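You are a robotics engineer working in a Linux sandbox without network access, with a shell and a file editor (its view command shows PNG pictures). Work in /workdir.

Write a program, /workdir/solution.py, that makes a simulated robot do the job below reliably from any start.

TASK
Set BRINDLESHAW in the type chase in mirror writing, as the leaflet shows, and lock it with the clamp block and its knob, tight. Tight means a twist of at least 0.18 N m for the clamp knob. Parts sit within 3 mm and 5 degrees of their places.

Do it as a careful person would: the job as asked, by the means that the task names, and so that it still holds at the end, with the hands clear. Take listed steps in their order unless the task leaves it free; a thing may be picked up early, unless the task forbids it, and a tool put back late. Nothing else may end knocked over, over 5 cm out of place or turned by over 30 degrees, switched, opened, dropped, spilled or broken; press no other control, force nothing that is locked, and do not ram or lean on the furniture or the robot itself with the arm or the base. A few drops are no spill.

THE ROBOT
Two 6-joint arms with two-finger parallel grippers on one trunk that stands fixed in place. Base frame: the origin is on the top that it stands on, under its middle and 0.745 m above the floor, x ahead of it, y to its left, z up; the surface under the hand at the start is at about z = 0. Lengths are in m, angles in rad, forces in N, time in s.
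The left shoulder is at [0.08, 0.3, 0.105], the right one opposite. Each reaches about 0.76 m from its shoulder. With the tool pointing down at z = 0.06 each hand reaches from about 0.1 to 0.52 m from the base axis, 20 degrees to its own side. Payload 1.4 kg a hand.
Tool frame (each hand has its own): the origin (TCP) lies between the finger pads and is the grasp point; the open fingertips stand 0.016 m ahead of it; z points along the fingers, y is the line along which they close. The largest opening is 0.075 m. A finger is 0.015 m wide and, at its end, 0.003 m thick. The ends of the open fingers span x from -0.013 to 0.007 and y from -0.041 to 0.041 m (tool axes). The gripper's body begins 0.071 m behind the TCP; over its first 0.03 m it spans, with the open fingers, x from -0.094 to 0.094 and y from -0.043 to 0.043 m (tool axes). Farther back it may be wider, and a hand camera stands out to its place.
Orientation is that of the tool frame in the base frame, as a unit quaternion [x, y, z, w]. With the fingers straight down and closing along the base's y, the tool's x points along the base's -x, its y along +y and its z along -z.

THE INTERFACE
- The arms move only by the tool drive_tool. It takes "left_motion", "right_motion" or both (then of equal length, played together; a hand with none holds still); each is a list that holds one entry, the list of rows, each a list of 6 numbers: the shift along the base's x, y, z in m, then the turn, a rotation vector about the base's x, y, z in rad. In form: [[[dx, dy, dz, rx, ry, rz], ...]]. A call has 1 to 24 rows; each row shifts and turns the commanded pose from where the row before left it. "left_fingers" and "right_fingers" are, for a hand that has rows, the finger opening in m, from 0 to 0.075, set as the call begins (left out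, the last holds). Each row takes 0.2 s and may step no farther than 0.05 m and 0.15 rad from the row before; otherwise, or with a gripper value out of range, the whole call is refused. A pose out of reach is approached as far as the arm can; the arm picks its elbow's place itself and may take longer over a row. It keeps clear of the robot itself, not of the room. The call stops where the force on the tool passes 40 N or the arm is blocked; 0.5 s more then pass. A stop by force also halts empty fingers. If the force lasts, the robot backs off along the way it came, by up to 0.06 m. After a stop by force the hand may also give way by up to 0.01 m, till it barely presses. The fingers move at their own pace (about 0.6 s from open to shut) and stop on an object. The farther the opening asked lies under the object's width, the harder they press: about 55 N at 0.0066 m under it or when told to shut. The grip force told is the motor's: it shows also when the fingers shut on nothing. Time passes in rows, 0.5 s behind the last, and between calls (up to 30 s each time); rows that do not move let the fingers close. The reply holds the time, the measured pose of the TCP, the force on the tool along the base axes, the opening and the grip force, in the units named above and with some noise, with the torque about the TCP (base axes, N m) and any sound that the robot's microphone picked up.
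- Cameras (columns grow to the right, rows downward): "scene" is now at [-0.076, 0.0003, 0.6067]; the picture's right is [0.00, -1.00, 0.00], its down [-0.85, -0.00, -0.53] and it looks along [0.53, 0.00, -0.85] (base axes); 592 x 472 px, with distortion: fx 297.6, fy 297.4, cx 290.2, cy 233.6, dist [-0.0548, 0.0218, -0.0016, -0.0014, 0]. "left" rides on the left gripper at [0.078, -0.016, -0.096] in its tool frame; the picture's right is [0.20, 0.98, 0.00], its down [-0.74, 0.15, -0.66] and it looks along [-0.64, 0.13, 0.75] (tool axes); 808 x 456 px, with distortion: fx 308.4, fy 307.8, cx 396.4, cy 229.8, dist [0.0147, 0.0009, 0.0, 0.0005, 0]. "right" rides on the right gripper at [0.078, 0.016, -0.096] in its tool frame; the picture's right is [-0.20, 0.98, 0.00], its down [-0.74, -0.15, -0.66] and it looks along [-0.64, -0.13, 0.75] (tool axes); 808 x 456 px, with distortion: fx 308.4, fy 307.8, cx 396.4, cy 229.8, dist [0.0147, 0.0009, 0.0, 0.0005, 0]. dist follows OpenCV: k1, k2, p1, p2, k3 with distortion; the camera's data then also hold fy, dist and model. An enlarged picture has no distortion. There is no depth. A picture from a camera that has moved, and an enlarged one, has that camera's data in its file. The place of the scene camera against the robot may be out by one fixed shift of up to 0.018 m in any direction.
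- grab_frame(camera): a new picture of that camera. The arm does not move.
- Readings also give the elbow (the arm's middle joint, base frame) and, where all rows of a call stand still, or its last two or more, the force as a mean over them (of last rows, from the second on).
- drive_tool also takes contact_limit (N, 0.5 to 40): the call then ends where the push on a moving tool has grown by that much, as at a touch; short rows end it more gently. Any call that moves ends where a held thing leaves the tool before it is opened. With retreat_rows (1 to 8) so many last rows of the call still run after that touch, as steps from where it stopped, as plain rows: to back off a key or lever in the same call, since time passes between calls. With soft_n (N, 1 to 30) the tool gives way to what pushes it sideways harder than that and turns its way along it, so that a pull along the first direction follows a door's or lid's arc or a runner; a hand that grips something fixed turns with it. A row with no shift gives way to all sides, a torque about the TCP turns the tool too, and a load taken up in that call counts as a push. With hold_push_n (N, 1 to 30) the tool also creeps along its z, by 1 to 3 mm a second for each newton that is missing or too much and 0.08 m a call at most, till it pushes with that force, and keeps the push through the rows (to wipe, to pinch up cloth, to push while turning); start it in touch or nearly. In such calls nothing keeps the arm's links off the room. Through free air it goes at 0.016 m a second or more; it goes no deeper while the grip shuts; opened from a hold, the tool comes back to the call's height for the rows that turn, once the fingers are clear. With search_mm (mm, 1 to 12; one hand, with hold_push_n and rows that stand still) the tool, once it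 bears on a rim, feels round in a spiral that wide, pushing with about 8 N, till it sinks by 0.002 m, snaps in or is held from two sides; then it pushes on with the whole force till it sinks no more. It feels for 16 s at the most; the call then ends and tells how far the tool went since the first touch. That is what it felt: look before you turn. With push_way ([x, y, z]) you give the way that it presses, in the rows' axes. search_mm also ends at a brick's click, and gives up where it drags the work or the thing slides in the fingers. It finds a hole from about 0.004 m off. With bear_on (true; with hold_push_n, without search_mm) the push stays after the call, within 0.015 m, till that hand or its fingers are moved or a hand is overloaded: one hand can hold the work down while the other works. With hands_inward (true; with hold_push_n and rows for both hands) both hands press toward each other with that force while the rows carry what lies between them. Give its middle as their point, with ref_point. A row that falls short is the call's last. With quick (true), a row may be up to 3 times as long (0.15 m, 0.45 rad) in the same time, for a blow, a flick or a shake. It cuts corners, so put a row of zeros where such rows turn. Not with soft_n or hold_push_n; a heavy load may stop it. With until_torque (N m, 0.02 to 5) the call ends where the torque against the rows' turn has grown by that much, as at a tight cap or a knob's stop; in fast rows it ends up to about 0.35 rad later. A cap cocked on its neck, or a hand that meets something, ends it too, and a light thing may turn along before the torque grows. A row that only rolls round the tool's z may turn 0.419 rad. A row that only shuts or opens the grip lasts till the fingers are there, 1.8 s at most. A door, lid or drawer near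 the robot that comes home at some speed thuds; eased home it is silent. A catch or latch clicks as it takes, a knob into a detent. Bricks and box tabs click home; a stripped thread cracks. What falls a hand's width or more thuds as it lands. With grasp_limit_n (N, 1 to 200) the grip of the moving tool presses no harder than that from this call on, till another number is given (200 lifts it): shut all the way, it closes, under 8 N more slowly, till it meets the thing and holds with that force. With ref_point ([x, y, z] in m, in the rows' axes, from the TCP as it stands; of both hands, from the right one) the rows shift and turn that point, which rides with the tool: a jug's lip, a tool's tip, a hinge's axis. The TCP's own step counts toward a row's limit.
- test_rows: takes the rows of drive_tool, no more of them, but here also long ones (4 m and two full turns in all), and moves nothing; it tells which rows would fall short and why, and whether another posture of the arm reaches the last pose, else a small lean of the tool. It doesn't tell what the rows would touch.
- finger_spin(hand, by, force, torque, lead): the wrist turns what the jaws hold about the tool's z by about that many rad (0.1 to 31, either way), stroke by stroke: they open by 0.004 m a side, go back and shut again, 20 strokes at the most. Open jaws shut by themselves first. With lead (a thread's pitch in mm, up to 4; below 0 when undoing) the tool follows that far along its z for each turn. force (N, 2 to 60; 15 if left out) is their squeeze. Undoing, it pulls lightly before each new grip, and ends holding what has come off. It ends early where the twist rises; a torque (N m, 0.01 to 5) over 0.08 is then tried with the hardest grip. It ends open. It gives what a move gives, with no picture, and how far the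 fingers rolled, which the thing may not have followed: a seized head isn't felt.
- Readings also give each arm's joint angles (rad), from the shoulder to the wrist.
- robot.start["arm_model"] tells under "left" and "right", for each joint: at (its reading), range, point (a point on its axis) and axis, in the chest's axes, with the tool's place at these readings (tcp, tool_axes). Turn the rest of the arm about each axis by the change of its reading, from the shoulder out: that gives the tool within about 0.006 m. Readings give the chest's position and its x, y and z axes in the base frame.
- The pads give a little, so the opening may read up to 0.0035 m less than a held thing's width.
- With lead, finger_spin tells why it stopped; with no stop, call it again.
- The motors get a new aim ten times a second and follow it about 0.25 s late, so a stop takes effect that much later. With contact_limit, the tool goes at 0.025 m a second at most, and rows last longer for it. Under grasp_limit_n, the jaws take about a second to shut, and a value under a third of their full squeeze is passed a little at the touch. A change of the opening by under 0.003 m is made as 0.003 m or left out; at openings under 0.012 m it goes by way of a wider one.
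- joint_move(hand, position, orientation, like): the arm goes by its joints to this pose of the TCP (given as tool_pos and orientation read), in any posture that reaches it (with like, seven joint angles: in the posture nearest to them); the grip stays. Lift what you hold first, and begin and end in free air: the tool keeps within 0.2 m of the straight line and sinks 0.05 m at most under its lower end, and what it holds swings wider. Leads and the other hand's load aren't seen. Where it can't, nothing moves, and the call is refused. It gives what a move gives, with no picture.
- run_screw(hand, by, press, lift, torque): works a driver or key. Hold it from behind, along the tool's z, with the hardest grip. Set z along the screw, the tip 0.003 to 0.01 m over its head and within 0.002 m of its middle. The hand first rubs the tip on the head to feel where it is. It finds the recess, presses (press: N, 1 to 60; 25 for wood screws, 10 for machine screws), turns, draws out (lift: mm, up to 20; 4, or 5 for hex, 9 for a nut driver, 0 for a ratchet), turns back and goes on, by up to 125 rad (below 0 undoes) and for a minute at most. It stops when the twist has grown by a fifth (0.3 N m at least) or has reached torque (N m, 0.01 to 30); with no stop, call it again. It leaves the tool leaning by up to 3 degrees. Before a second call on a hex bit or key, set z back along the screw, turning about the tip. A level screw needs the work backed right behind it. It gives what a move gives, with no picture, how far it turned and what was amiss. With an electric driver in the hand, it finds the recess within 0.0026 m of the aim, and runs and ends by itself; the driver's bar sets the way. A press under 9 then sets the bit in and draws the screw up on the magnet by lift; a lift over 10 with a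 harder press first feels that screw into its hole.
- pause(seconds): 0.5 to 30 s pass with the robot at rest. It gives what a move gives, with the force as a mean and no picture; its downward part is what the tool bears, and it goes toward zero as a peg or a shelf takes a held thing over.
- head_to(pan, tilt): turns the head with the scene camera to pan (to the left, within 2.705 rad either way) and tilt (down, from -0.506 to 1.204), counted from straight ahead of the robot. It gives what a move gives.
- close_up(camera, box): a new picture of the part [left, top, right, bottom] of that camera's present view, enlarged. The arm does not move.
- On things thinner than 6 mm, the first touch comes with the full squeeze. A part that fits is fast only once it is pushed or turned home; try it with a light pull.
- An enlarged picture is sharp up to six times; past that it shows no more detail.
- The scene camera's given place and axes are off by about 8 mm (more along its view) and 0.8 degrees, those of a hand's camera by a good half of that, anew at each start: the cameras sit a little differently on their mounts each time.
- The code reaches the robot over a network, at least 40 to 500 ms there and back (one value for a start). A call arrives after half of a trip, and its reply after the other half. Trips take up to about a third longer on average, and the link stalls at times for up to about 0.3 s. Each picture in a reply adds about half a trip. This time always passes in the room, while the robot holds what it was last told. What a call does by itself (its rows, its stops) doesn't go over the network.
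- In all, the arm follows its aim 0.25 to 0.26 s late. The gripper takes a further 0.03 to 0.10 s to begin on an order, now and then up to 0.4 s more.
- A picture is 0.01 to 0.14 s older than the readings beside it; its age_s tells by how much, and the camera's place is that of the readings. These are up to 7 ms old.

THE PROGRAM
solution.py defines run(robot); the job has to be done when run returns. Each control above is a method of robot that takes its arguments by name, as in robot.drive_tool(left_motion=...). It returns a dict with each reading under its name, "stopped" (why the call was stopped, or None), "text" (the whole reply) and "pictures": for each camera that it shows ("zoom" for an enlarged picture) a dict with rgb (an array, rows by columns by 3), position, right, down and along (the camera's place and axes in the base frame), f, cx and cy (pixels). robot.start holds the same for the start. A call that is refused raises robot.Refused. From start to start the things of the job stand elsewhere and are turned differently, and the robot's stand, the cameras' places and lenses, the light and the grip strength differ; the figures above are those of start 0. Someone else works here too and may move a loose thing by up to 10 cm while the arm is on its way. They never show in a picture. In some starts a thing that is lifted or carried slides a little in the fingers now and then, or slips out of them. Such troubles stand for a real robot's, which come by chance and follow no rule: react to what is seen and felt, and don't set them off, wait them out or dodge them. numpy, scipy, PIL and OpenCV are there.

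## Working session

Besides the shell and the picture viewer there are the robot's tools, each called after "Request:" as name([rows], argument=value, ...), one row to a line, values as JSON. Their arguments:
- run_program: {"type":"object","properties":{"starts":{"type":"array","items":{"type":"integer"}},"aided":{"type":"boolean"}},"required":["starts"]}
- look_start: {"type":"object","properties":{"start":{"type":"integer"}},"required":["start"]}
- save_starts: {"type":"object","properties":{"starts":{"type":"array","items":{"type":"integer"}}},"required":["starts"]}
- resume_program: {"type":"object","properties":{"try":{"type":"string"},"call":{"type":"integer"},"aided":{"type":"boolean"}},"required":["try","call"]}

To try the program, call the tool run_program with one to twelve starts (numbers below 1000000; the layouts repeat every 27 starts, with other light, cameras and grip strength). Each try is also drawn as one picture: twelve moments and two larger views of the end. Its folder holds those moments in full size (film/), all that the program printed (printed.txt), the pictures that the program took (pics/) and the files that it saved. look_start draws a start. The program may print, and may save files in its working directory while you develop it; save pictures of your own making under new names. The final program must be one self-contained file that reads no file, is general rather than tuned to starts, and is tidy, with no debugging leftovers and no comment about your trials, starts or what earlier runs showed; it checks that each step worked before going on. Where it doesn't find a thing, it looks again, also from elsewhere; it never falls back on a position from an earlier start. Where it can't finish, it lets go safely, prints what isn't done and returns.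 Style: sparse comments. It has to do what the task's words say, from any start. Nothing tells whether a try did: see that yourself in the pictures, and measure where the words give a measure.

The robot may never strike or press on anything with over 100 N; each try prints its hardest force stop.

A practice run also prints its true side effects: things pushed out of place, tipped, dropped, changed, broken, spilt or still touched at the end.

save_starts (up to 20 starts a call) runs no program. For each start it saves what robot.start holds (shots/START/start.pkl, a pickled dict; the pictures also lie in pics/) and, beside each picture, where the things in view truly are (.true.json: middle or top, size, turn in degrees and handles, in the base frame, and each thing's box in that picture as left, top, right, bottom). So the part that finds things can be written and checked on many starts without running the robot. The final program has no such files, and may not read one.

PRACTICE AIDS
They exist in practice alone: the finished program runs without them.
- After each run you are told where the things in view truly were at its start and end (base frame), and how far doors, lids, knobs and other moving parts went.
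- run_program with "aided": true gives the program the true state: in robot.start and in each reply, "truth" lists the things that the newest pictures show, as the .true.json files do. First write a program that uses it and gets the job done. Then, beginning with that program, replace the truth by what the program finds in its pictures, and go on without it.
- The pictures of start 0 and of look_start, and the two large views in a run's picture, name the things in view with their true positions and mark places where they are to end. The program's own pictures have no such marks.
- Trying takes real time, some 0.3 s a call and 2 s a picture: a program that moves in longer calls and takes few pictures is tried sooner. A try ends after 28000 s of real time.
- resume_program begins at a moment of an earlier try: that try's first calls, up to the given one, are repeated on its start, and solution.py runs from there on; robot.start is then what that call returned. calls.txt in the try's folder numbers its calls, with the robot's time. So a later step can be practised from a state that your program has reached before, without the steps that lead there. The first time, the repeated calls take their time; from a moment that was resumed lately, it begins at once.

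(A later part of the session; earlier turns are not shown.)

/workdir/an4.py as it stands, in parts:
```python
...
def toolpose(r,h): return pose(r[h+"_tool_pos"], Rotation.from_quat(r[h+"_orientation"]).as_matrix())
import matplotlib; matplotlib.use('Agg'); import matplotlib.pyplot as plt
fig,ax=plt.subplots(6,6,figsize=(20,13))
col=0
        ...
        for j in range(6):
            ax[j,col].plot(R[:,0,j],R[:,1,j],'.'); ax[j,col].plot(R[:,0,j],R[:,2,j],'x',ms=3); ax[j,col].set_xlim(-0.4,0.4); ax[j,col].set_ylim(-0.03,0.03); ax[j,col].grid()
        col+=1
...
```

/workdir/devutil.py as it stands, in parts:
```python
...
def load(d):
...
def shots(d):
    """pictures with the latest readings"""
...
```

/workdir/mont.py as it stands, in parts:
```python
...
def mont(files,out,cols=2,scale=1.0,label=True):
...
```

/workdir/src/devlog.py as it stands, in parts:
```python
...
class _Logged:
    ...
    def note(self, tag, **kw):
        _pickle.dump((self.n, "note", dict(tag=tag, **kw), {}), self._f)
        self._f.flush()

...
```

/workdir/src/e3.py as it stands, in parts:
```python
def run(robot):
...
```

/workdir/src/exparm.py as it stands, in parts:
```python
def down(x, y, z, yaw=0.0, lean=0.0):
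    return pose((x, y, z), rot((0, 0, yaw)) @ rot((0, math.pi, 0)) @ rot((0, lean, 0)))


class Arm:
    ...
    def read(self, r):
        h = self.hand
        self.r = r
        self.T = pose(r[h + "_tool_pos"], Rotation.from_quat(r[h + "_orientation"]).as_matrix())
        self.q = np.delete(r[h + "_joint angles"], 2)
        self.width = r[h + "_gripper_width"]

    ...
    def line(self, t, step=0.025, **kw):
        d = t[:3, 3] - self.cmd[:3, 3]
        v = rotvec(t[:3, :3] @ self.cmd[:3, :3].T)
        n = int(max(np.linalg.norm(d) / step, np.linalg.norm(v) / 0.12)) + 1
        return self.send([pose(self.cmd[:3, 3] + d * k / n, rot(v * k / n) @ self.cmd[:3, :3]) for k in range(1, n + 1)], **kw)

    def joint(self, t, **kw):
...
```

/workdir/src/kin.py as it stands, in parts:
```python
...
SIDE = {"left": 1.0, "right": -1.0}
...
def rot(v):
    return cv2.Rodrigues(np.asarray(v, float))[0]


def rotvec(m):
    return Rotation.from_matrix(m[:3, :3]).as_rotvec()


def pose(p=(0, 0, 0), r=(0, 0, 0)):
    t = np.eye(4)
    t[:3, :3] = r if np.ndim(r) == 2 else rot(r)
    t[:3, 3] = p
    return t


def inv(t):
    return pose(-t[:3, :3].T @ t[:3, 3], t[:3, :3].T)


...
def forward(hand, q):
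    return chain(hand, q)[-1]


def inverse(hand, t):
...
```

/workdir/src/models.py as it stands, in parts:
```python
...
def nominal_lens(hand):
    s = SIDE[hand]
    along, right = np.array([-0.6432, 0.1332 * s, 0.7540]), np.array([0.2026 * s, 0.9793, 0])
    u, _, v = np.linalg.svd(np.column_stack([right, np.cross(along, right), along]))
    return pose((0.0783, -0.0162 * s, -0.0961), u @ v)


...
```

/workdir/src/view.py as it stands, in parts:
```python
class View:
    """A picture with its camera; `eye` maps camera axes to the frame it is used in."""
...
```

View /workdir/v/a.png

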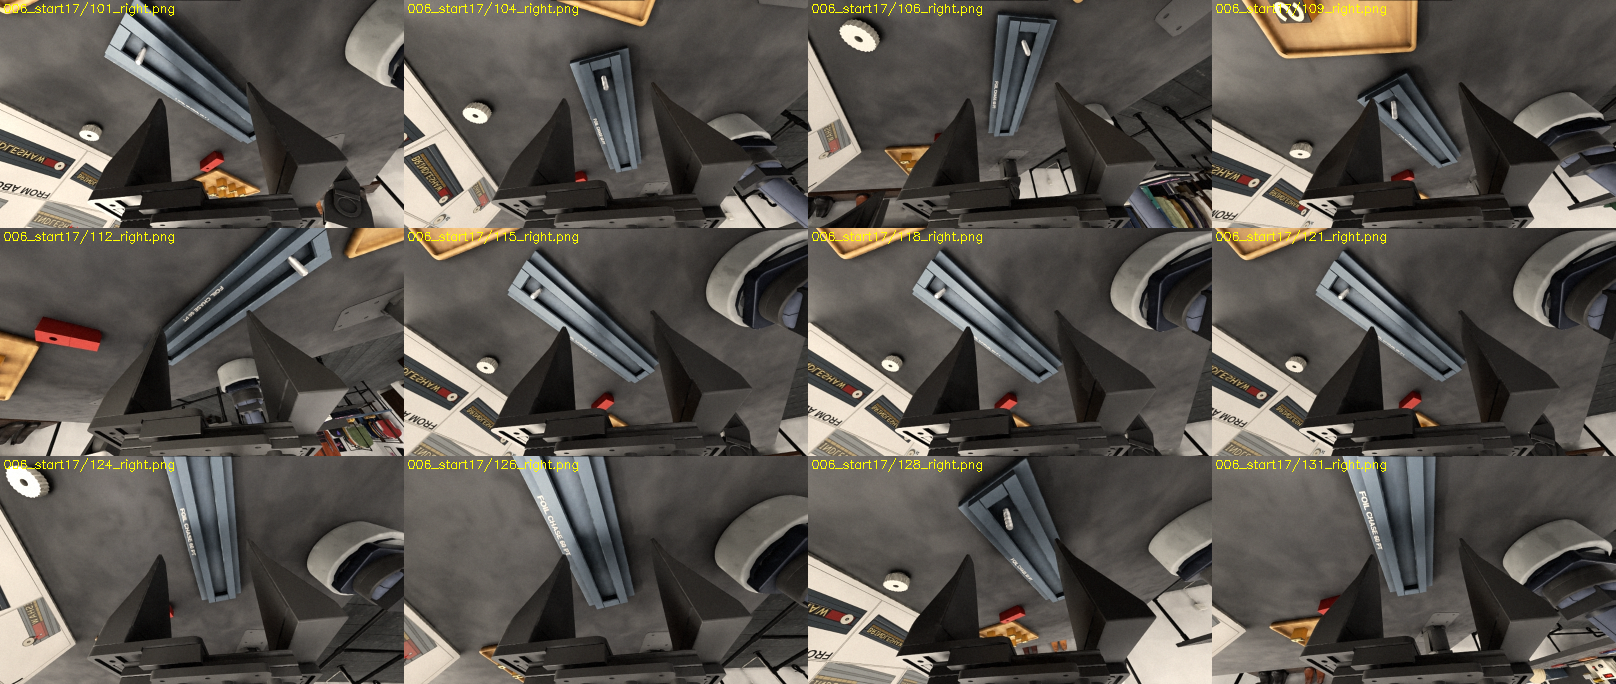

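```bash
cd /workdir && cat > plot.py <<'EOF'
import cv2,numpy as np
COL=[(200,0,0),(0,0,220),(0,150,0),(0,140,220),(160,0,160),(0,0,0),(150,150,0)]
def plot(series,xl=None,yl=None,w=300,h=190,title='',line=False):
    im=np.full((h,w,3),255,np.uint8)
    X=np.concatenate([np.asarray(s[0],float) for s in series]);Y=np.concatenate([np.asarray(s[1],float) for s in series])
    xl=xl or (X.min(),X.max()+1e-9); yl=yl or (Y.min(),Y.max()+1e-9)
    def px(x,y): return int(np.clip((x-xl[0])/(xl[1]-xl[0]),0,1)*(w-36)+32), int(h-14-np.clip((y-yl[0])/(yl[1]-yl[0]),0,1)*(h-26))
    for t in np.linspace(0,1,5):
        x=xl[0]+t*(xl[1]-xl[0]); y=yl[0]+t*(yl[1]-yl[0])
        cv2.line(im,px(x,yl[0]),px(x,yl[1]),(215,215,215)); cv2.line(im,px(xl[0],y),px(xl[1],y),(215,215,215))
        cv2.putText(im,'%.3g'%x,(px(x,0)[0]-14,h-3),0,0.3,(0,0,0)); cv2.putText(im,'%.3g'%y,(0,px(0,y)[1]+3),0,0.3,(0,0,0))
    for k,(x,y) in enumerate(series):
        P=[px(a,b) for a,b in zip(x,y)]
        for p in P: cv2.circle(im,p,2,COL[k%7],-1)
        if line:
            for a,b in zip(P,P[1:]): cv2.line(im,a,b,COL[k%7])
    cv2.putText(im,title,(36,10),0,0.35,(0,0,0))
    return im
EOF
python3 - <<'EOF'
s=open('/workdir/an4.py').read()
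s=s.replace("import matplotlib; matplotlib.use('Agg'); import matplotlib.pyplot as plt\nfig,ax=plt.subplots(6,6,figsize=(20,13))","from plot import plot; from mont import mont; ims=[]")
s=s[:s.index("            ax[j,col]")]+"            ims.append(plot([(R[:,0,j],R[:,1,j]),(R[:,0,j],R[:,2,j])],(-.4,.4),(-.024,.024),w=260,title=f'{run[-7:]} {hand} j{j+1}'))\nmont(ims,'v/a.png',6)\n"
open('/workdir/an4.py','w').write(s)
EOF
OMP_NUM_THREADS=1 python3 an4.py
```

```text
(no output)
```

View /workdir/v/a.png

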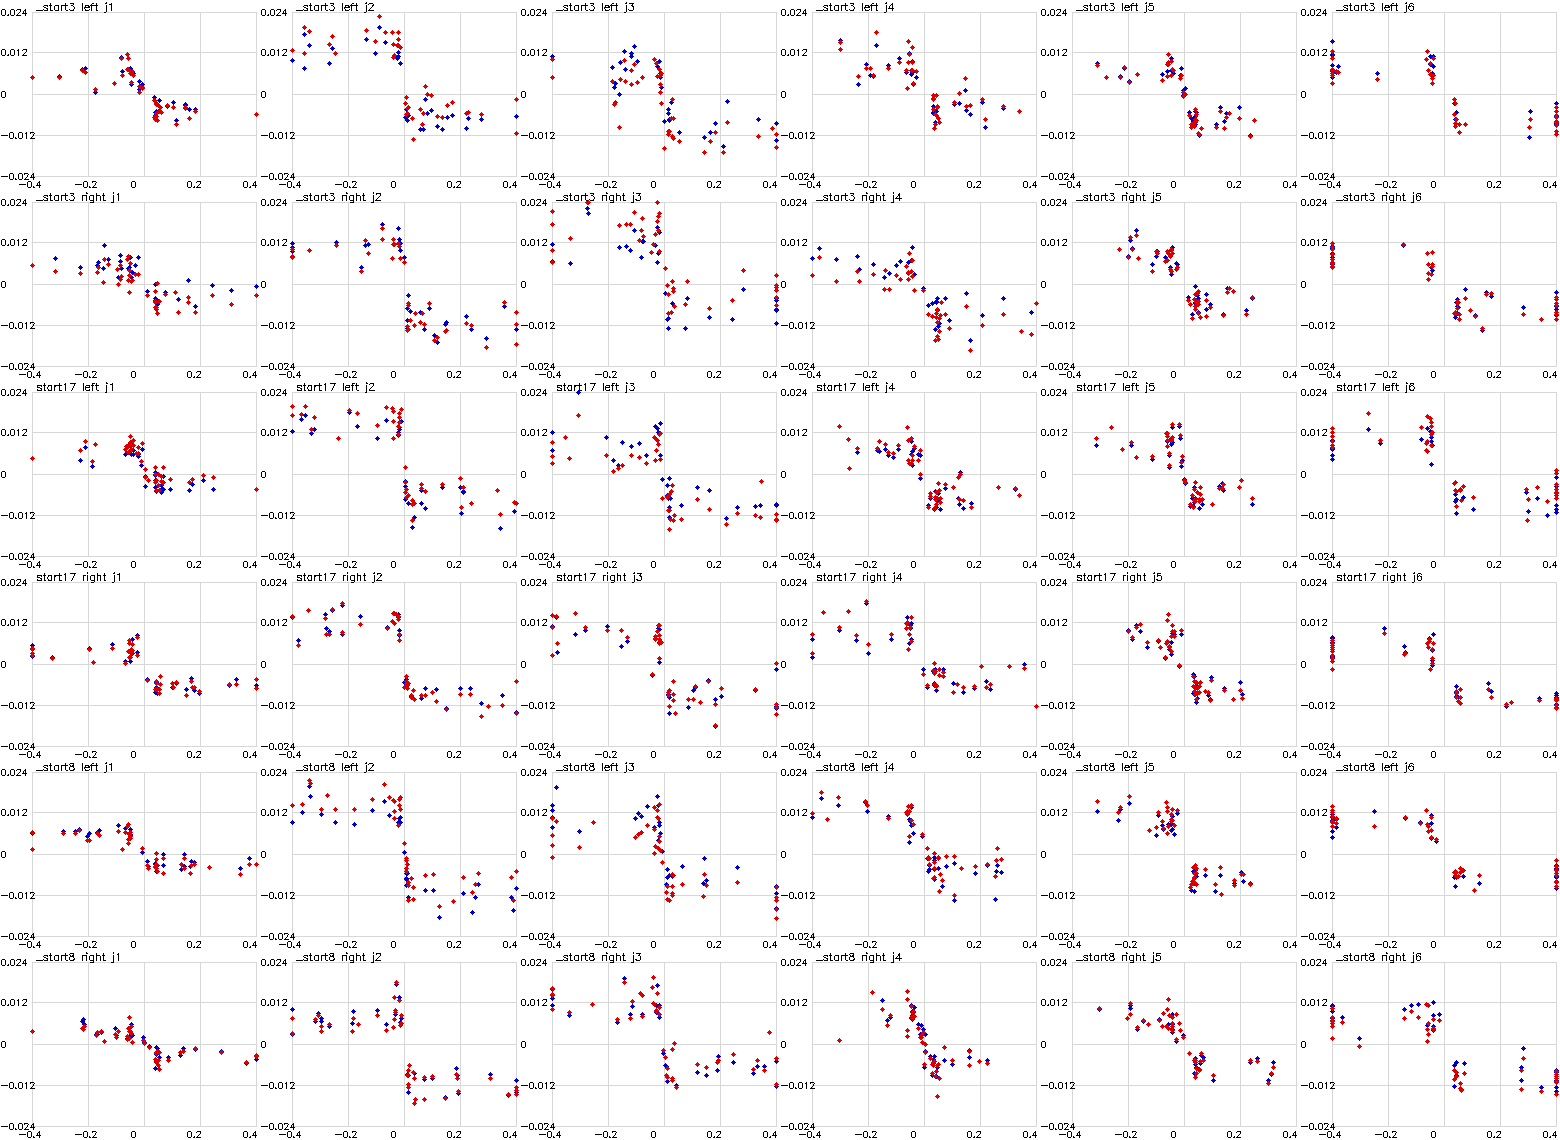

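```bash
cd /workdir && cat > src/e4.py <<'EOF'


def run(robot):
    rng = np.random.default_rng(1)
    arms = [Arm(robot, h) for h in SIDE]
    def both(qs, **kw):
        args = {}
        for A in arms:
            rows = []
            for q in qs:
                t = forward(A.hand, q)
                rows.append([float(v) for v in np.r_[t[:3, 3] - A.cmd[:3, 3], rotvec(t[:3, :3] @ A.cmd[:3, :3].T)]]); A.cmd = t
            args[A.hand + "_motion"] = [rows]
        r = robot.drive_tool(**args, **kw)
        for A in arms: A.read(r)
    q0 = inverse("left", down(0.30, 0.15, 0.12, 0.3))
    for A in arms: A.joint(forward(A.hand, q0))
    LOG.note("settle")
    for k in range(3):
        both([q0 + 0.04 * (-1) ** k * np.array([1, 0.5, -0.5, 1, 1, 1])] * 2 + [q0])
        for _ in range(8): robot.pause(seconds=0.5)
    LOG.note("stairs")
    q = q0.copy()
    for s in (1, -1, 1):
        for k in range(16):
            q = q + s * 0.003 * np.array([1, 1, -1, 1, 1, 1]); both([q]); robot.pause(seconds=0.5)
    LOG.note("dither")
    band = np.array([0.005, 0.011, 0.009, 0.007, 0.008, 0.008])
    for k in range(12):
        q = q0 + rng.uniform(-0.02, 0.02, 6)
        both([q + a * band * np.array([1, 1, -1, 1, 1, 1]) for a in (2.2, 2.2, -2, -2, 1.8, 1.8, -1.6, -1.6, 1.4, 1.4, -1.25, -1.25, 1.1, 1.1, -1, -1, 0)]); robot.pause(seconds=0.5)
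    LOG.note("end")
EOF
cat src/kin.py src/exparm.py src/e4.py src/devlog.py > solution.py
```

```text
(no output)
```

Request:
run_program(starts=[3,17], aided=true)

```text
start 3: the program ran to its end; ended at 198 s after 149 calls; force stops 0; side effects: none; picture: runs/007_start3/film.png
truly, at the start (base frame, m): type chase middle [0.226, -0.002, 0.02], turned 34.0 degrees; letter b type middle [0.263, -0.308, 0.016], turned -82.0 degrees; letter r type middle [0.408, 0.223, 0.016], turned -91.0 degrees; letter i type middle [0.355, 0.299, 0.016], turned -91.0 degrees; letter n type middle [0.256, -0.259, 0.016], turned -82.0 degrees; letter d type middle [0.31, -0.251, 0.016], turned -82.0 degrees; letter l type middle [0.317, -0.301, 0.016], turned -82.0 degrees; letter e type middle [0.411, 0.373, 0.016], turned -91.0 degrees; letter s type middle [0.303, -0.202, 0.016], turned -82.0 degrees; letter h type middle [0.409, 0.273, 0.016], turned -91.0 degrees; letter a type middle [0.356, 0.349, 0.016], turned -91.0 degrees; letter w type middle [0.355, 0.249, 0.016], turned -91.0 degrees; clamp block middle [0.413, -0.1, 0.011], turned -58.0 degrees; clamp knob middle [-0.005, -0.146, 0.009], turned 95.0 degrees; letter t type middle [0.41, 0.323, 0.016], turned -91.0 degrees; left type tray middle [0.382, 0.299, 0.006], turned -91.0 degrees
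truly, at the end (base frame, m): type chase middle [0.226, -0.002, 0.02], turned 34.0 degrees; letter b type middle [0.263, -0.308, 0.016], turned -82.0 degrees; letter r type middle [0.408, 0.223, 0.016], turned -91.0 degrees; letter i type middle [0.355, 0.299, 0.016], turned -91.0 degrees; letter n type middle [0.256, -0.259, 0.016], turned -82.0 degrees; letter d type middle [0.31, -0.251, 0.016], turned -82.0 degrees; letter l type middle [0.317, -0.301, 0.016], turned -82.0 degrees; letter e type middle [0.411, 0.373, 0.016], turned -91.0 degrees; letter s type middle [0.303, -0.202, 0.016], turned -82.0 degrees; letter h type middle [0.409, 0.273, 0.016], turned -91.0 degrees; letter a type middle [0.356, 0.349, 0.016], turned -91.0 degrees; letter w type middle [0.355, 0.249, 0.016], turned -91.0 degrees; clamp block middle [0.413, -0.1, 0.011], turned -58.0 degrees; clamp knob middle [-0.005, -0.146, 0.009], turned 95.0 degrees; right type tray middle [0.287, -0.28, 0.006], turned -82.0 degrees; left type tray middle [0.382, 0.299, 0.006], turned -91.0 degrees
real seconds 70 cpu 1 calls 149

start 17: the program ran to its end; ended at 205 s after 149 calls; force stops 0; side effects: none; picture: runs/007_start17/film.png
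truly, at the start (base frame, m): type chase middle [0.216, -0.021, 0.02], turned 109.0 degrees; letter b type middle [0.222, -0.314, 0.016], turned -99.0 degrees; letter r type middle [0.371, 0.262, 0.016], turned -74.0 degrees; letter i type middle [0.299, 0.32, 0.016], turned -74.0 degrees; letter n type middle [0.23, -0.265, 0.016], turned -99.0 degrees; letter d type middle [0.283, -0.274, 0.016], turned -99.0 degrees; letter l type middle [0.275, -0.323, 0.016], turned -99.0 degrees; letter e type middle [0.331, 0.407, 0.016], turned -74.0 degrees; letter s type middle [0.291, -0.224, 0.016], turned -99.0 degrees; letter h type middle [0.358, 0.31, 0.016], turned -74.0 degrees; letter a type middle [0.286, 0.368, 0.016], turned -74.0 degrees; letter w type middle [0.313, 0.272, 0.016], turned -74.0 degrees; clamp block middle [0.288, 0.149, 0.011], turned -152.0 degrees; clamp knob middle [0.414, -0.05, 0.009], turned 1.0 degrees; letter t type middle [0.345, 0.359, 0.016], turned -74.0 degrees; left type tray middle [0.325, 0.327, 0.006], turned -74.0 degrees
truly, at the end (base frame, m): type chase middle [0.216, -0.021, 0.02], turned 109.0 degrees; letter b type middle [0.222, -0.314, 0.016], turned -99.0 degrees; letter r type middle [0.371, 0.262, 0.016], turned -74.0 degrees; letter i type middle [0.299, 0.32, 0.016], turned -74.0 degrees; letter n type middle [0.23, -0.265, 0.016], turned -99.0 degrees; letter d type middle [0.283, -0.274, 0.016], turned -99.0 degrees; letter l type middle [0.275, -0.323, 0.016], turned -99.0 degrees; letter e type middle [0.331, 0.407, 0.016], turned -74.0 degrees; letter s type middle [0.291, -0.224, 0.016], turned -99.0 degrees; letter h type middle [0.358, 0.31, 0.016], turned -74.0 degrees; letter a type middle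 [0.286, 0.368, 0.016], turned -74.0 degrees; letter w type middle [0.313, 0.272, 0.016], turned -74.0 degrees; clamp block middle [0.288, 0.149, 0.011], turned -152.0 degrees; clamp knob middle [0.414, -0.05, 0.009], turned 1.0 degrees; right type tray middle [0.253, -0.294, 0.006], turned -99.0 degrees; left type tray middle [0.325, 0.327, 0.006], turned -74.0 degrees
real seconds 73 cpu 1 calls 149
```

```bash
cd /workdir && cat > an5.py <<'EOF'
exec(open('calib0.py').read())
def toolpose(r,h): return pose(r[h+"_tool_pos"], Rotation.from_quat(r[h+"_orientation"]).as_matrix())
from plot import plot; from mont import mont; ims=[]
run=sys.argv[1]; hand=sys.argv[2]
L=load(run)
cmd=toolpose(L[0][3],hand); D={}; tag=None
for n,name,args,r in L:
    if name=='note': tag=args['tag']; continue
    if name=='drive_tool' and hand+'_motion' in args:
        for row in args[hand+'_motion'][0]:
            cmd=pose(cmd[:3,3]+row[:3],rot(row[3:])@cmd[:3,:3])
    if tag and 't' in r: D.setdefault(tag,[]).append(np.r_[r['t'],inverse(hand,cmd),inverse(hand,toolpose(r,hand)),cmd[:3,3],r[hand+'_tool_pos']])
for j in range(6):
    for tag in D:
        R=np.array(D[tag]); t=R[:,0]
        if tag=='stairs': ims.append(plot([(t,1e3*(R[:,1+j]-R[0,1+j])),(t,1e3*(R[:,7+j]-R[0,1+j]))],w=500,title=f'{tag} j{j+1}',line=True))
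        else: ims.append(plot([(t,1e3*(R[:,7+j]-R[:,1+j]))],yl=(-16,16),w=500,title=f'{tag} j{j+1} err',line=True))
mont(ims,'v/a.png',len(D))
R=np.array(D['settle']); print(np.round(np.c_[R[:,0],1e3*(R[:,16:19]-R[:,13:16])],1))
EOF
OMP_NUM_THREADS=1 python3 an5.py runs/007_start3 left
```

```text
[[ 9.2  0.4 -1.8 -0.7]
 [10.3  0.4 -1.7 -0.7]
 [11.4  0.4 -1.6 -0.7]
 [12.6  0.4 -1.6 -0.7]
 [13.8  0.4 -1.6 -0.7]
 [14.9  0.4 -1.5 -0.7]
 [16.1  0.4 -1.5 -0.7]
 [17.2  0.4 -1.4 -0.7]
 [18.4  0.4 -1.4 -0.7]
 [19.6 -0.8  1.5 -0.7]
 [20.8 -0.7  1.2 -0.6]
 [21.9 -0.7  1.2 -0.6]
 [23.1 -0.7  1.1 -0.6]
 [24.2 -0.6  1.1 -0.5]
 [25.4 -0.6  1.  -0.5]
 [26.5 -0.6  1.  -0.5]
 [27.7 -0.7  1.  -0.5]
 [28.8 -0.7  1.  -0.4]
 [30.1 -1.1 -0.2 -0.3]
 [31.2 -1.2 -0.1 -0.3]
 [32.4 -1.2 -0.1 -0.3]
 [33.5 -1.2 -0.1 -0.3]
 [34.7 -1.2 -0.1 -0.3]
 [35.8 -1.2  0.  -0.3]
 [37.  -1.2  0.  -0.3]
 [38.1 -1.1  0.  -0.3]
 [39.3 -1.1  0.  -0.3]]
```

View /workdir/v/a.png

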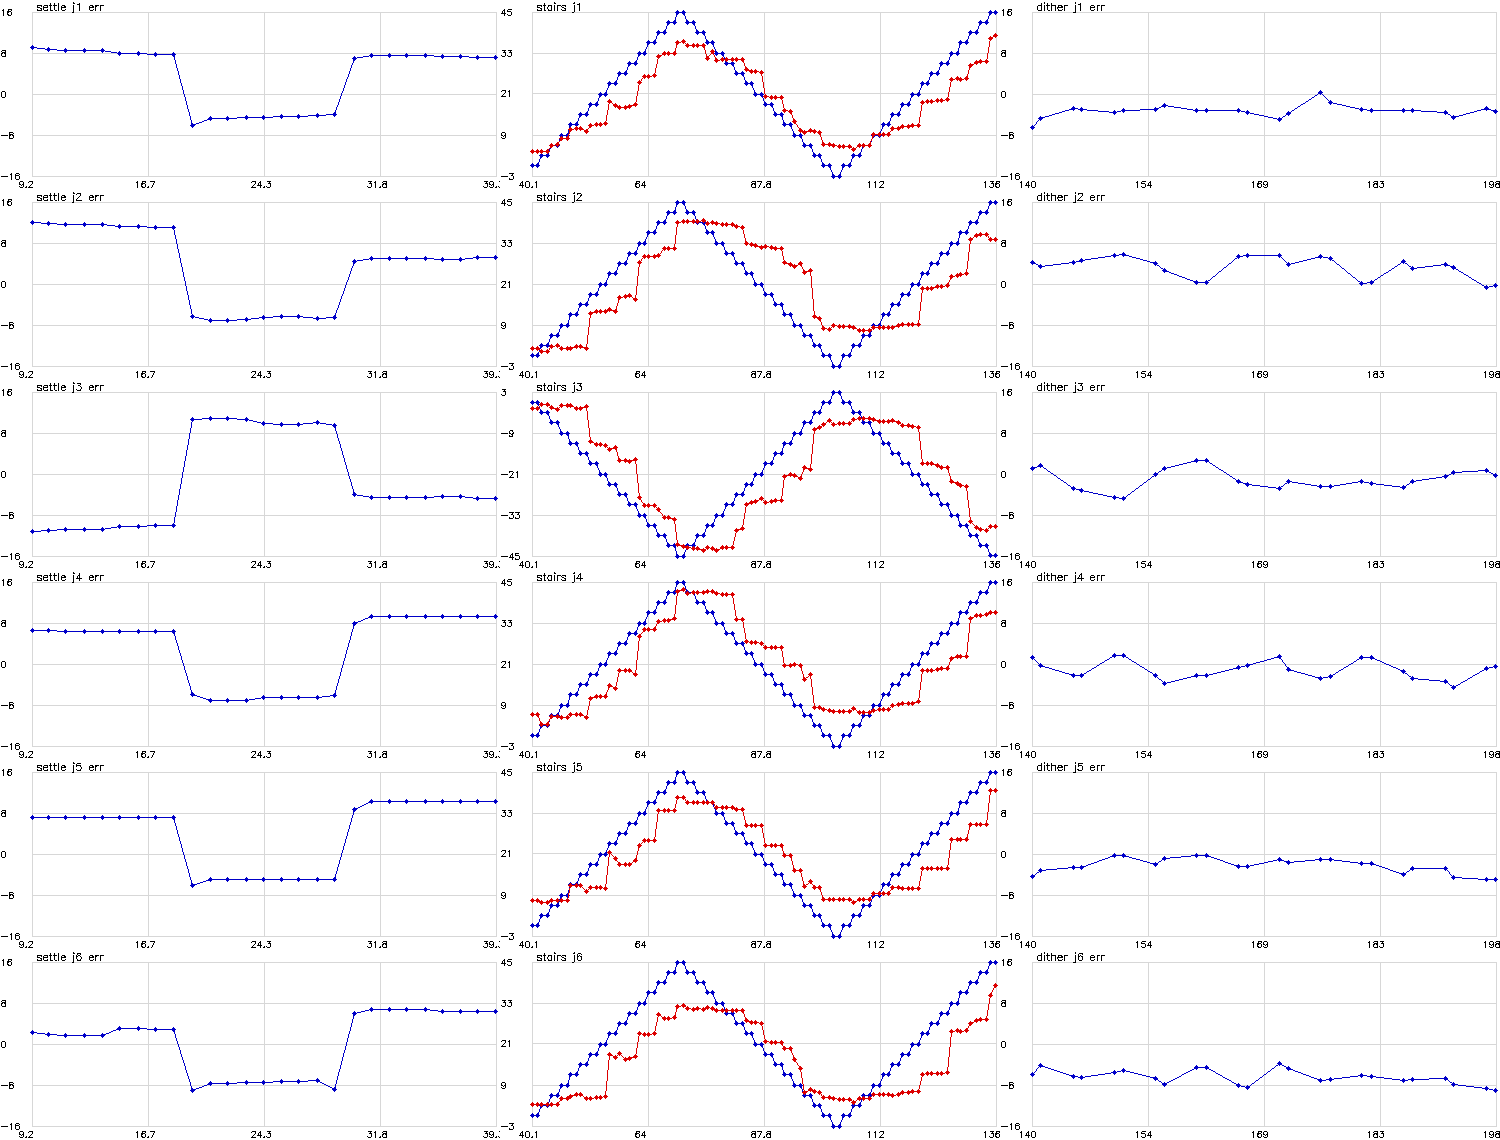

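```bash
cd /workdir && cat > an6.py <<'EOF'
exec(open('calib0.py').read())
def toolpose(r,h): return pose(r[h+"_tool_pos"], Rotation.from_quat(r[h+"_orientation"]).as_matrix())
from plot import plot; from mont import mont; ims=[]
run=sys.argv[1]; hand=sys.argv[2]
L=load(run)
cmd=toolpose(L[0][3],hand); D={}; tag=None
for n,name,args,r in L:
    if name=='note': tag=args['tag']; continue
    if name=='drive_tool' and hand+'_motion' in args:
        for row in args[hand+'_motion'][0]:
            cmd=pose(cmd[:3,3]+row[:3],rot(row[3:])@cmd[:3,:3])
    if tag and 't' in r: 
        qj=np.delete(r[hand+'_joint angles'],2)
        D.setdefault(tag,[]).append(np.r_[r['t'],inverse(hand,cmd),inverse(hand,toolpose(r,hand)),cmd[:3,3],r[hand+'_tool_pos'],qj,forward(hand,qj)[:3,3]])
print(L[-2][3]['text']); print(L[-2][3][hand+'_tool_pos'],L[-2][3][hand+'_orientation'],L[-2][3][hand+'_joint angles'])
for j in range(6):
    for tag in D:
        R=np.array(D[tag]); t=R[:,0]
        if tag=='stairs': ims.append(plot([(t,1e3*(R[:,1+j]-R[0,1+j])),(t,1e3*(R[:,7+j]-R[0,1+j])),(t,1e3*(R[:,19+j]-R[0,1+j]))],w=500,h=140,title=f'{tag} j{j+1}',line=True))
        else: ims.append(plot([(t,1e3*(R[:,7+j]-R[:,1+j])),(t,1e3*(R[:,19+j]-R[:,1+j]))],yl=(-16,16),w=500,h=140,title=f'{tag} j{j+1} err',line=True))
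for j in range(3):
    for tag in D:
        R=np.array(D[tag]); t=R[:,0]
        if tag=='stairs': ims.append(plot([(t,1e3*(R[:,13+j]-R[0,13+j])),(t,1e3*(R[:,16+j]-R[0,13+j])),(t,1e3*(R[:,25+j]-R[0,13+j]))],w=500,h=140,title=f'{tag} x{j+1}',line=True))
        else: ims.append(plot([(t,1e3*(R[:,16+j]-R[:,13+j])),(t,1e3*(R[:,25+j]-R[:,13+j]))],yl=(-4,4),w=500,h=140,title=f'{tag} x{j+1} err',line=True))
mont(ims,'v/a.png',len(D))
EOF
OMP_NUM_THREADS=1 python3 an6.py runs/007_start3 left
```

```text
t: 198.1
left_tool_pos: [0.2942, 0.1542, 0.1173]
left_orientation: [-0.152, 0.988, 0.002, -0.02]
left_force: [-2.0, 0.3, -0.1]
left_mean force: [-0.88, 0.39, -0.71]
left_ft_torque: [0.0, -0.01, -0.04]
left_gripper_width: 0.0751
left_grip_force: 0.1
left_joint angles: [0.438, 0.162, 0.0, 1.688, 1.326, 1.552, 0.742]
left_elbow: [0.117, 0.273, 0.3661]
right_tool_pos: [0.2942, -0.155, 0.1169]
right_orientation: [0.153, 0.988, -0.006, -0.021]
right_force: [1.3, -0.9, -0.3]
right_mean force: [0.87, 0.26, 0.26]
right_ft_torque: [0.02, 0.01, 0.01]
right_gripper_width: 0.0751
right_grip_force: 0.0
right_joint angles: [0.438, 0.169, 0.0, 1.682, 1.333, 1.559, 0.745]
right_elbow: [0.1182, -0.273, 0.3651]
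chest position: [0.0001, -0.0001, 0.1049]
chest axes: [[1.0, 0.0, 0.0], [0.0, 1.0, 0.0], [0.0, 0.0, 1.0]]
head pan, tilt: [0.0, 1.131]
[0.2942, 0.1542, 0.1173] [-0.152, 0.988, 0.002, -0.02] [0.438, 0.162, 0.0, 1.688, 1.326, 1.552, 0.742]
```

View /workdir/v/a.png

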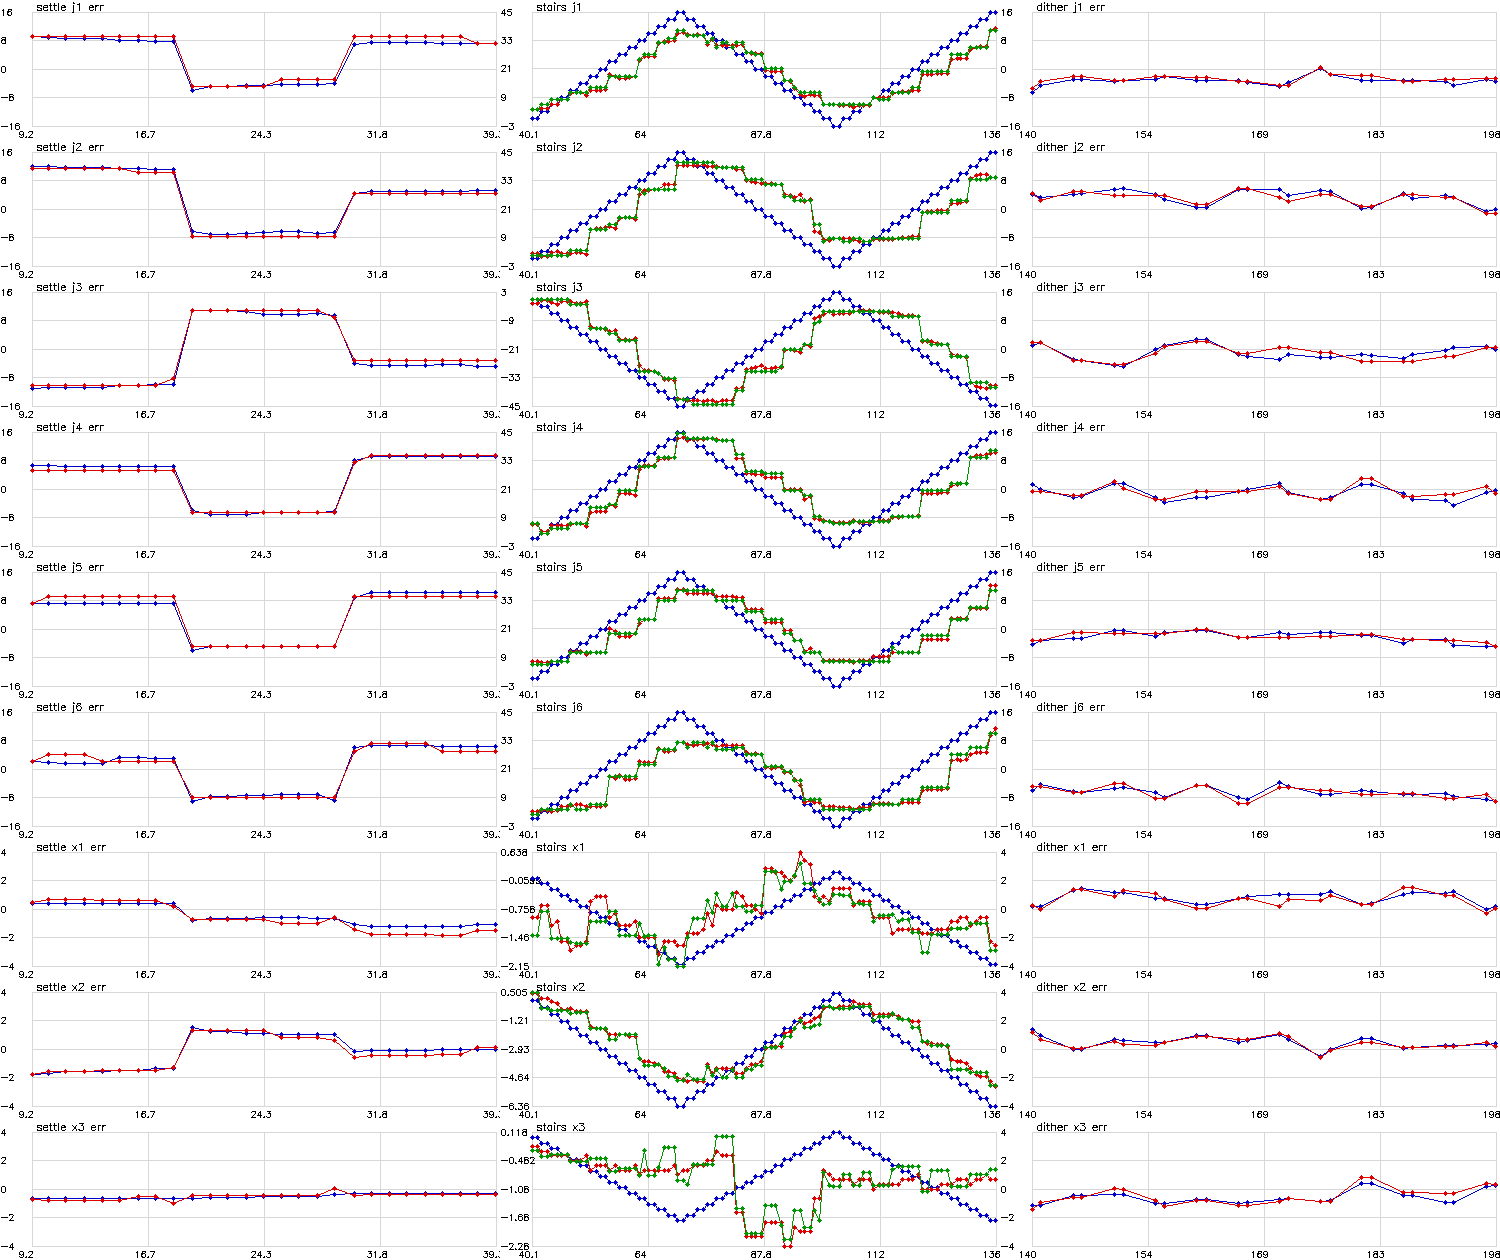

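```bash
cd /workdir && cat > an7.py <<'EOF'
exec(open('calib0.py').read())
def toolpose(r,h): return pose(r[h+"_tool_pos"], Rotation.from_quat(r[h+"_orientation"]).as_matrix())
U=np.array([1e3,1e3,1e3,57.3,57.3,57.3])
S=shots('runs/006_start3'); hand='left'
P=[p for p in S if p['cam']==hand]
print({k:v for k,v in P[3].items() if k not in('read','truth')})
for p in P[:24]:
    T=toolpose(p['read'],hand); E=View(p).eye; T2=E@inv(nominal_lens(hand))
    Tj=forward(hand,np.delete(p['read'][hand+'_joint angles'],2))
    print(p['n'],p['kind'],np.round(np.r_[E[:3,3]-(T@nominal_lens(hand))[:3,3],rotvec(T2[:3,:3]@T[:3,:3].T)]*U,2),np.round(1e3*(inverse(hand,T2)-inverse(hand,T)),1),np.round((Tj-T)[:3,3]*1e3,1),p.get('age_s'))
EOF
OMP_NUM_THREADS=1 python3 an7.py
```

```text
{'position': array([0.2621, 0.1307, 0.1655]), 'right': array([ 0.9952, -0.0827, -0.0525]), 'down': array([-0.0075, -0.599 ,  0.8008]), 'along': array([-0.0976, -0.7965, -0.5967]), 'f': 308.4, 'cx': 396.4, 'cy': 229.8, 'fy': 307.8, 'dist': array([0.0147, 0.0009, 0.    , 0.0005, 0.    ]), 'model': 'radial', 'age_s': 0.029, 'file': 'runs/006_start3/pics/006_left.png', 'n': 5, 'cam': 'left', 'kind': 'left', 'args': {'camera': 'left'}, 'note': {'tag': 'chase'}}
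0 left [ 0.83 -0.38  0.23 -0.08  0.09 -0.09] [ 1.2  4.7 -6.8  3.7 -1.4 -0.3] [0.3 0.1 0.2] 0.043
1 left [ 0.83 -0.58  0.13 -0.1   0.08 -0.13] [ 1.9  4.6 -6.3  3.1 -1.7 -0.3] [0.3 0.1 0.2] 0.026
2 zoom [ 0.83 -0.58  0.13 -0.1   0.07 -0.13] [ 1.9  4.5 -6.3  3.  -1.7 -0.4] [0.3 0.1 0.2] 0.042
5 left [ 0.84 -0.6  -0.02  0.02  0.05 -0.09] [-0.8  3.9 -4.6  1.9 -0.8 -2.4] [-0.2  0.1  0.1] 0.029
7 left [ 0.7  -0.83  0.1  -0.01 -0.   -0.09] [-0.1  3.4 -4.9  1.4  0.  -1.6] [ 0.2 -0.  -0.1] 0.021
9 left [ 0.88 -0.71  0.28  0.06  0.14 -0.06] [-1.5  5.6 -6.3  2.4 -2.  -2.1] [-0.4 -0.3  0.5] 0.038
11 left [ 0.69 -0.73 -0.07 -0.01  0.03 -0.08] [-0.1  3.6 -4.1  0.6 -0.4 -1.6] [ 0.   0.  -0.1] 0.025
13 left [ 0.57 -1.45  0.29  0.09  0.1  -0.2 ] [ 1.2  5.8 -8.2  4.7 -0.6 -2.3] [ 0.  -0.2  0.4] 0.04
15 left [ 1.   -0.97 -0.1  -0.01  0.01 -0.1 ] [-0.4  4.9 -6.1  1.3 -0.2 -2.2] [ 0.1  0.  -0.3] 0.035
18 left [ 0.76 -0.79  0.42  0.11  0.02 -0.09] [ 0.   4.8 -7.2  4.1  0.9 -1.4] [ 0.1  0.2 -0. ] 0.043
21 left [ 0.64 -0.47 -0.14 -0.08  0.04 -0.08] [-0.6  2.2 -3.   0.2 -1.3 -2. ] [ 0.1 -0.2  0.2] 0.042
23 left [ 0.29 -1.23 -0.2  -0.04  0.06  0.11] [ 0.2  4.4 -3.3 -1.  -0.9  2.3] [-0.3 -0.2  0.4] 0.028
25 left [ 0.61 -1.14 -0.05 -0.08  0.05 -0.08] [-0.1  4.2 -5.2  0.2 -1.7 -1.1] [-0.4 -0.   0.1] 0.019
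27 left [ 1.04 -0.51  0.26 -0.03  0.06 -0.02] [-2.6  2.8 -5.1  2.6 -1.3 -2.9] [0.5 0.  0.4] 0.043
29 left [ 0.44 -1.12  0.52 -0.1   0.    0.19] [-0.4  4.6 -9.4  3.4 -1.1  3. ] [ 0.1  0.3 -0.1] 0.024
31 left [ 0.78 -0.43  0.32  0.02  0.09 -0.1 ] [-1.   3.9 -4.9  2.1 -1.6 -2.5] [-0.1  0.2  0.2] 0.045
33 left [ 0.69 -0.62  0.23  0.04  0.02 -0.04] [-0.4  3.7 -5.5  2.8 -0.  -1.2] [-0.1 -0.3  0.3] 0.03
36 left [ 0.84 -0.46  0.14  0.01  0.05 -0.03] [-1.3  3.6 -5.3  2.8 -0.7 -1.9] [ 0.1 -0.   0.3] 0.039
39 left [ 0.67 -0.59  0.3   0.07  0.01 -0.05] [-0.2  3.8 -5.6  3.3  0.6 -1.2] [0.  0.3 0.2] 0.024
41 left [ 0.82 -1.03  0.19  0.05  0.08 -0.07] [-0.6  5.5 -7.8  3.9 -1.1 -1.7] [-0.1  0.  -0.3] 0.038
43 left [ 0.9  -0.75  0.13 -0.07  0.05 -0.07] [-1.9  2.8 -4.4  0.8 -1.3 -3.1] [ 0.3 -0.2  0.2] 0.036
45 left [ 0.66 -0.44  0.31  0.04  0.05 -0.04] [-1.2  3.1 -4.8  3.2 -0.5 -1.9] [ 0.4 -0.2  0.3] 0.018
47 left [ 0.74 -0.69 -0.34 -0.12  0.1  -0.13] [-1.   2.8 -2.4 -1.1 -3.  -2.9] [ 0.  -0.1 -0.5] 0.043
49 left [ 0.71 -0.31  0.33  0.03  0.02 -0.16] [-1.4  1.6 -3.5  3.8 -0.3 -4.5] [0.1 0.5 0.1] 0.04
```

```bash
cd /workdir && cat > lay.py <<'EOF'
import json,glob,numpy as np,pickle
def layout(s):
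    T={}
    for f in glob.glob(f'shots/{s}/**/*.true.json',recursive=True):
        d=json.load(open(f))
        for t in (d if isinstance(d,list) else d.get('things',d)):
            T[t['name']]=t
    return T
if __name__=='__main__':
    for s in range(20):
        T=layout(s)
        if not T: continue
        print(s,' | '.join(f"{n.split()[0] if 'tray' in n else n.split()[-1]} {T[n]['centre'][0]:.3f},{T[n]['centre'][1]:.3f} {T[n]['yaw']:.0f}" for n in T if 'letter' not in n))
EOF
ls shots/0 shots/0/*; python3 lay.py; head -c 900 $(ls shots/0/pics/*scene.true.json)
```

```text
shots/0/start.pkl

shots/0:
pics
start.pkl

shots/0/pics:
000_left.json
000_left.png
000_left.true.json
000_right.json
000_right.png
000_right.true.json
000_scene.json
000_scene.png
000_scene.true.json
0 chase 0.193,0.120 -75 | block 0.419,-0.031 20 | knob 0.241,-0.074 82 | left 0.363,0.270 -91
1 chase 0.231,-0.091 1 | block 0.132,0.071 114 | knob 0.317,0.020 -156 | left 0.310,0.232 -70
2 chase 0.326,-0.223 61 | block 0.139,-0.247 60 | knob 0.326,-0.439 116 | leaflet 0.569,-0.267 -98
3 chase 0.226,-0.002 34 | block 0.413,-0.100 -58 | knob -0.005,-0.146 95 | left 0.382,0.299 -91
4 chase 0.165,0.035 -102 | block 0.392,0.167 -85 | knob 0.141,-0.154 81 | right 0.368,-0.266 -103 | left 0.228,0.345 -80
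5 chase 0.169,0.123 -134 | block 0.343,0.056 -63 | knob 0.173,0.292 -5 | left 0.352,0.419 -92
6 chase 0.209,-0.102 -144 | block 0.165,0.065 100 | knob 0.113,-0.427 -96 | right 0.326,-0.431 -85
7 chase 0.243,0.211 -82 | block 0.427,0.262 -117 | knob 0.379,0.164 48 | leaflet 0.588,0.197 -89 | left 0.226,0.492 -74 | right 0.157,-0.052 -87
8 chase 0.182,-0.065 -114 | block 0.438,-0.122 42 | knob 0.310,-0.030 25 | right 0.295,-0.341 -113
9 chase 0.420,-0.113 -91 | block 0.323,-0.163 -168 | knob 0.410,-0.343 -68 | leaflet 0.573,-0.171 -89 | right 0.233,-0.508 -63
11 chase 0.217,-0.189 96 | block 0.355,-0.231 -93 | knob 0.403,-0.417 -30 | leaflet 0.586,-0.171 -93
12 chase 0.183,0.163 -99 | block 0.388,0.330 -108 | knob 0.305,0.061 63 | leaflet 0.548,0.276 -96
13 chase 0.173,0.123 -2 | block 0.296,0.230 143 | knob 0.376,0.059 51 | leaflet 0.532,0.305 -92 | left 0.293,0.414 -71
14 chase 0.188,-0.101 163 | block 0.408,-0.263 85 | right 0.270,-0.429 -88
15 chase 0.151,0.075 -100 | block 0.402,0.206 151 | knob 0.353,0.143 -129 | right 0.321,-0.281 -56 | left 0.251,0.396 -95 | leaflet 0.576,0.062 -89
16 chase 0.226,-0.178 -96 | block 0.408,-0.015 142 | knob 0.449,-0.453 -21 | leaflet 0.560,-0.200 -89
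17 chase 0.216,-0.021 109 | block 0.288,0.149 -152 | knob 0.414,-0.050 1 | left 0.325,0.327 -74
18 chase 0.245,-0.218 124 | knob 0.060,-0.094 -91 | right 0.170,0.113 79 | left 0.092,-0.532 94
19 chase 0.237,-0.241 -129 | block 0.108,-0.010 132 | knob 0.412,-0.427 138 | leaflet 0.575,-0.114 -93 | left 0.343,0.052 -87
{"time_s": 0.0, "things": [{"name": "type chase", "centre": [0.193, 0.12, 0.02], "size": [0.249, 0.07, 0.04], "yaw": -75.0, "tilt": 0, "foot_top_z": [0.0, 0.04], "box": [179, 249, 297, 306]}, {"name": "letter b type", "centre": [0.209, -0.255, 0.016], "size": [0.014, 0.021, 0.023], "yaw": -101.0, "tilt": 0, "foot_top_z": [0.004, 0.027], "box": [402, 260, 411, 273]}, {"name": "letter r type", "centre": [0.389, 0.195, 0.016], "size": [0.014, 0.021, 0.023], "yaw": -91.0, "tilt": 0, "foot_top_z": [0.004, 0.027], "box": [211, 198, 219, 210]}, {"name": "letter i type", "centre": [0.336, 0.271, 0.016], "size": [0.01, 0.021, 0.023], "yaw": -91.0, "tilt": 0, "foot_top_z": [0.004, 0.027], "box": [178, 216, 185, 228]}, {"name": "letter n type", "centre": [0.219, -0.206, 0.016], "size": [0.016, 0.021, 0.023], "yaw": -101.0, "tilt": 0, "foot_top_z": [0.004, 0.027], "box": [379, 256, 389, 270]}, {"nam
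```

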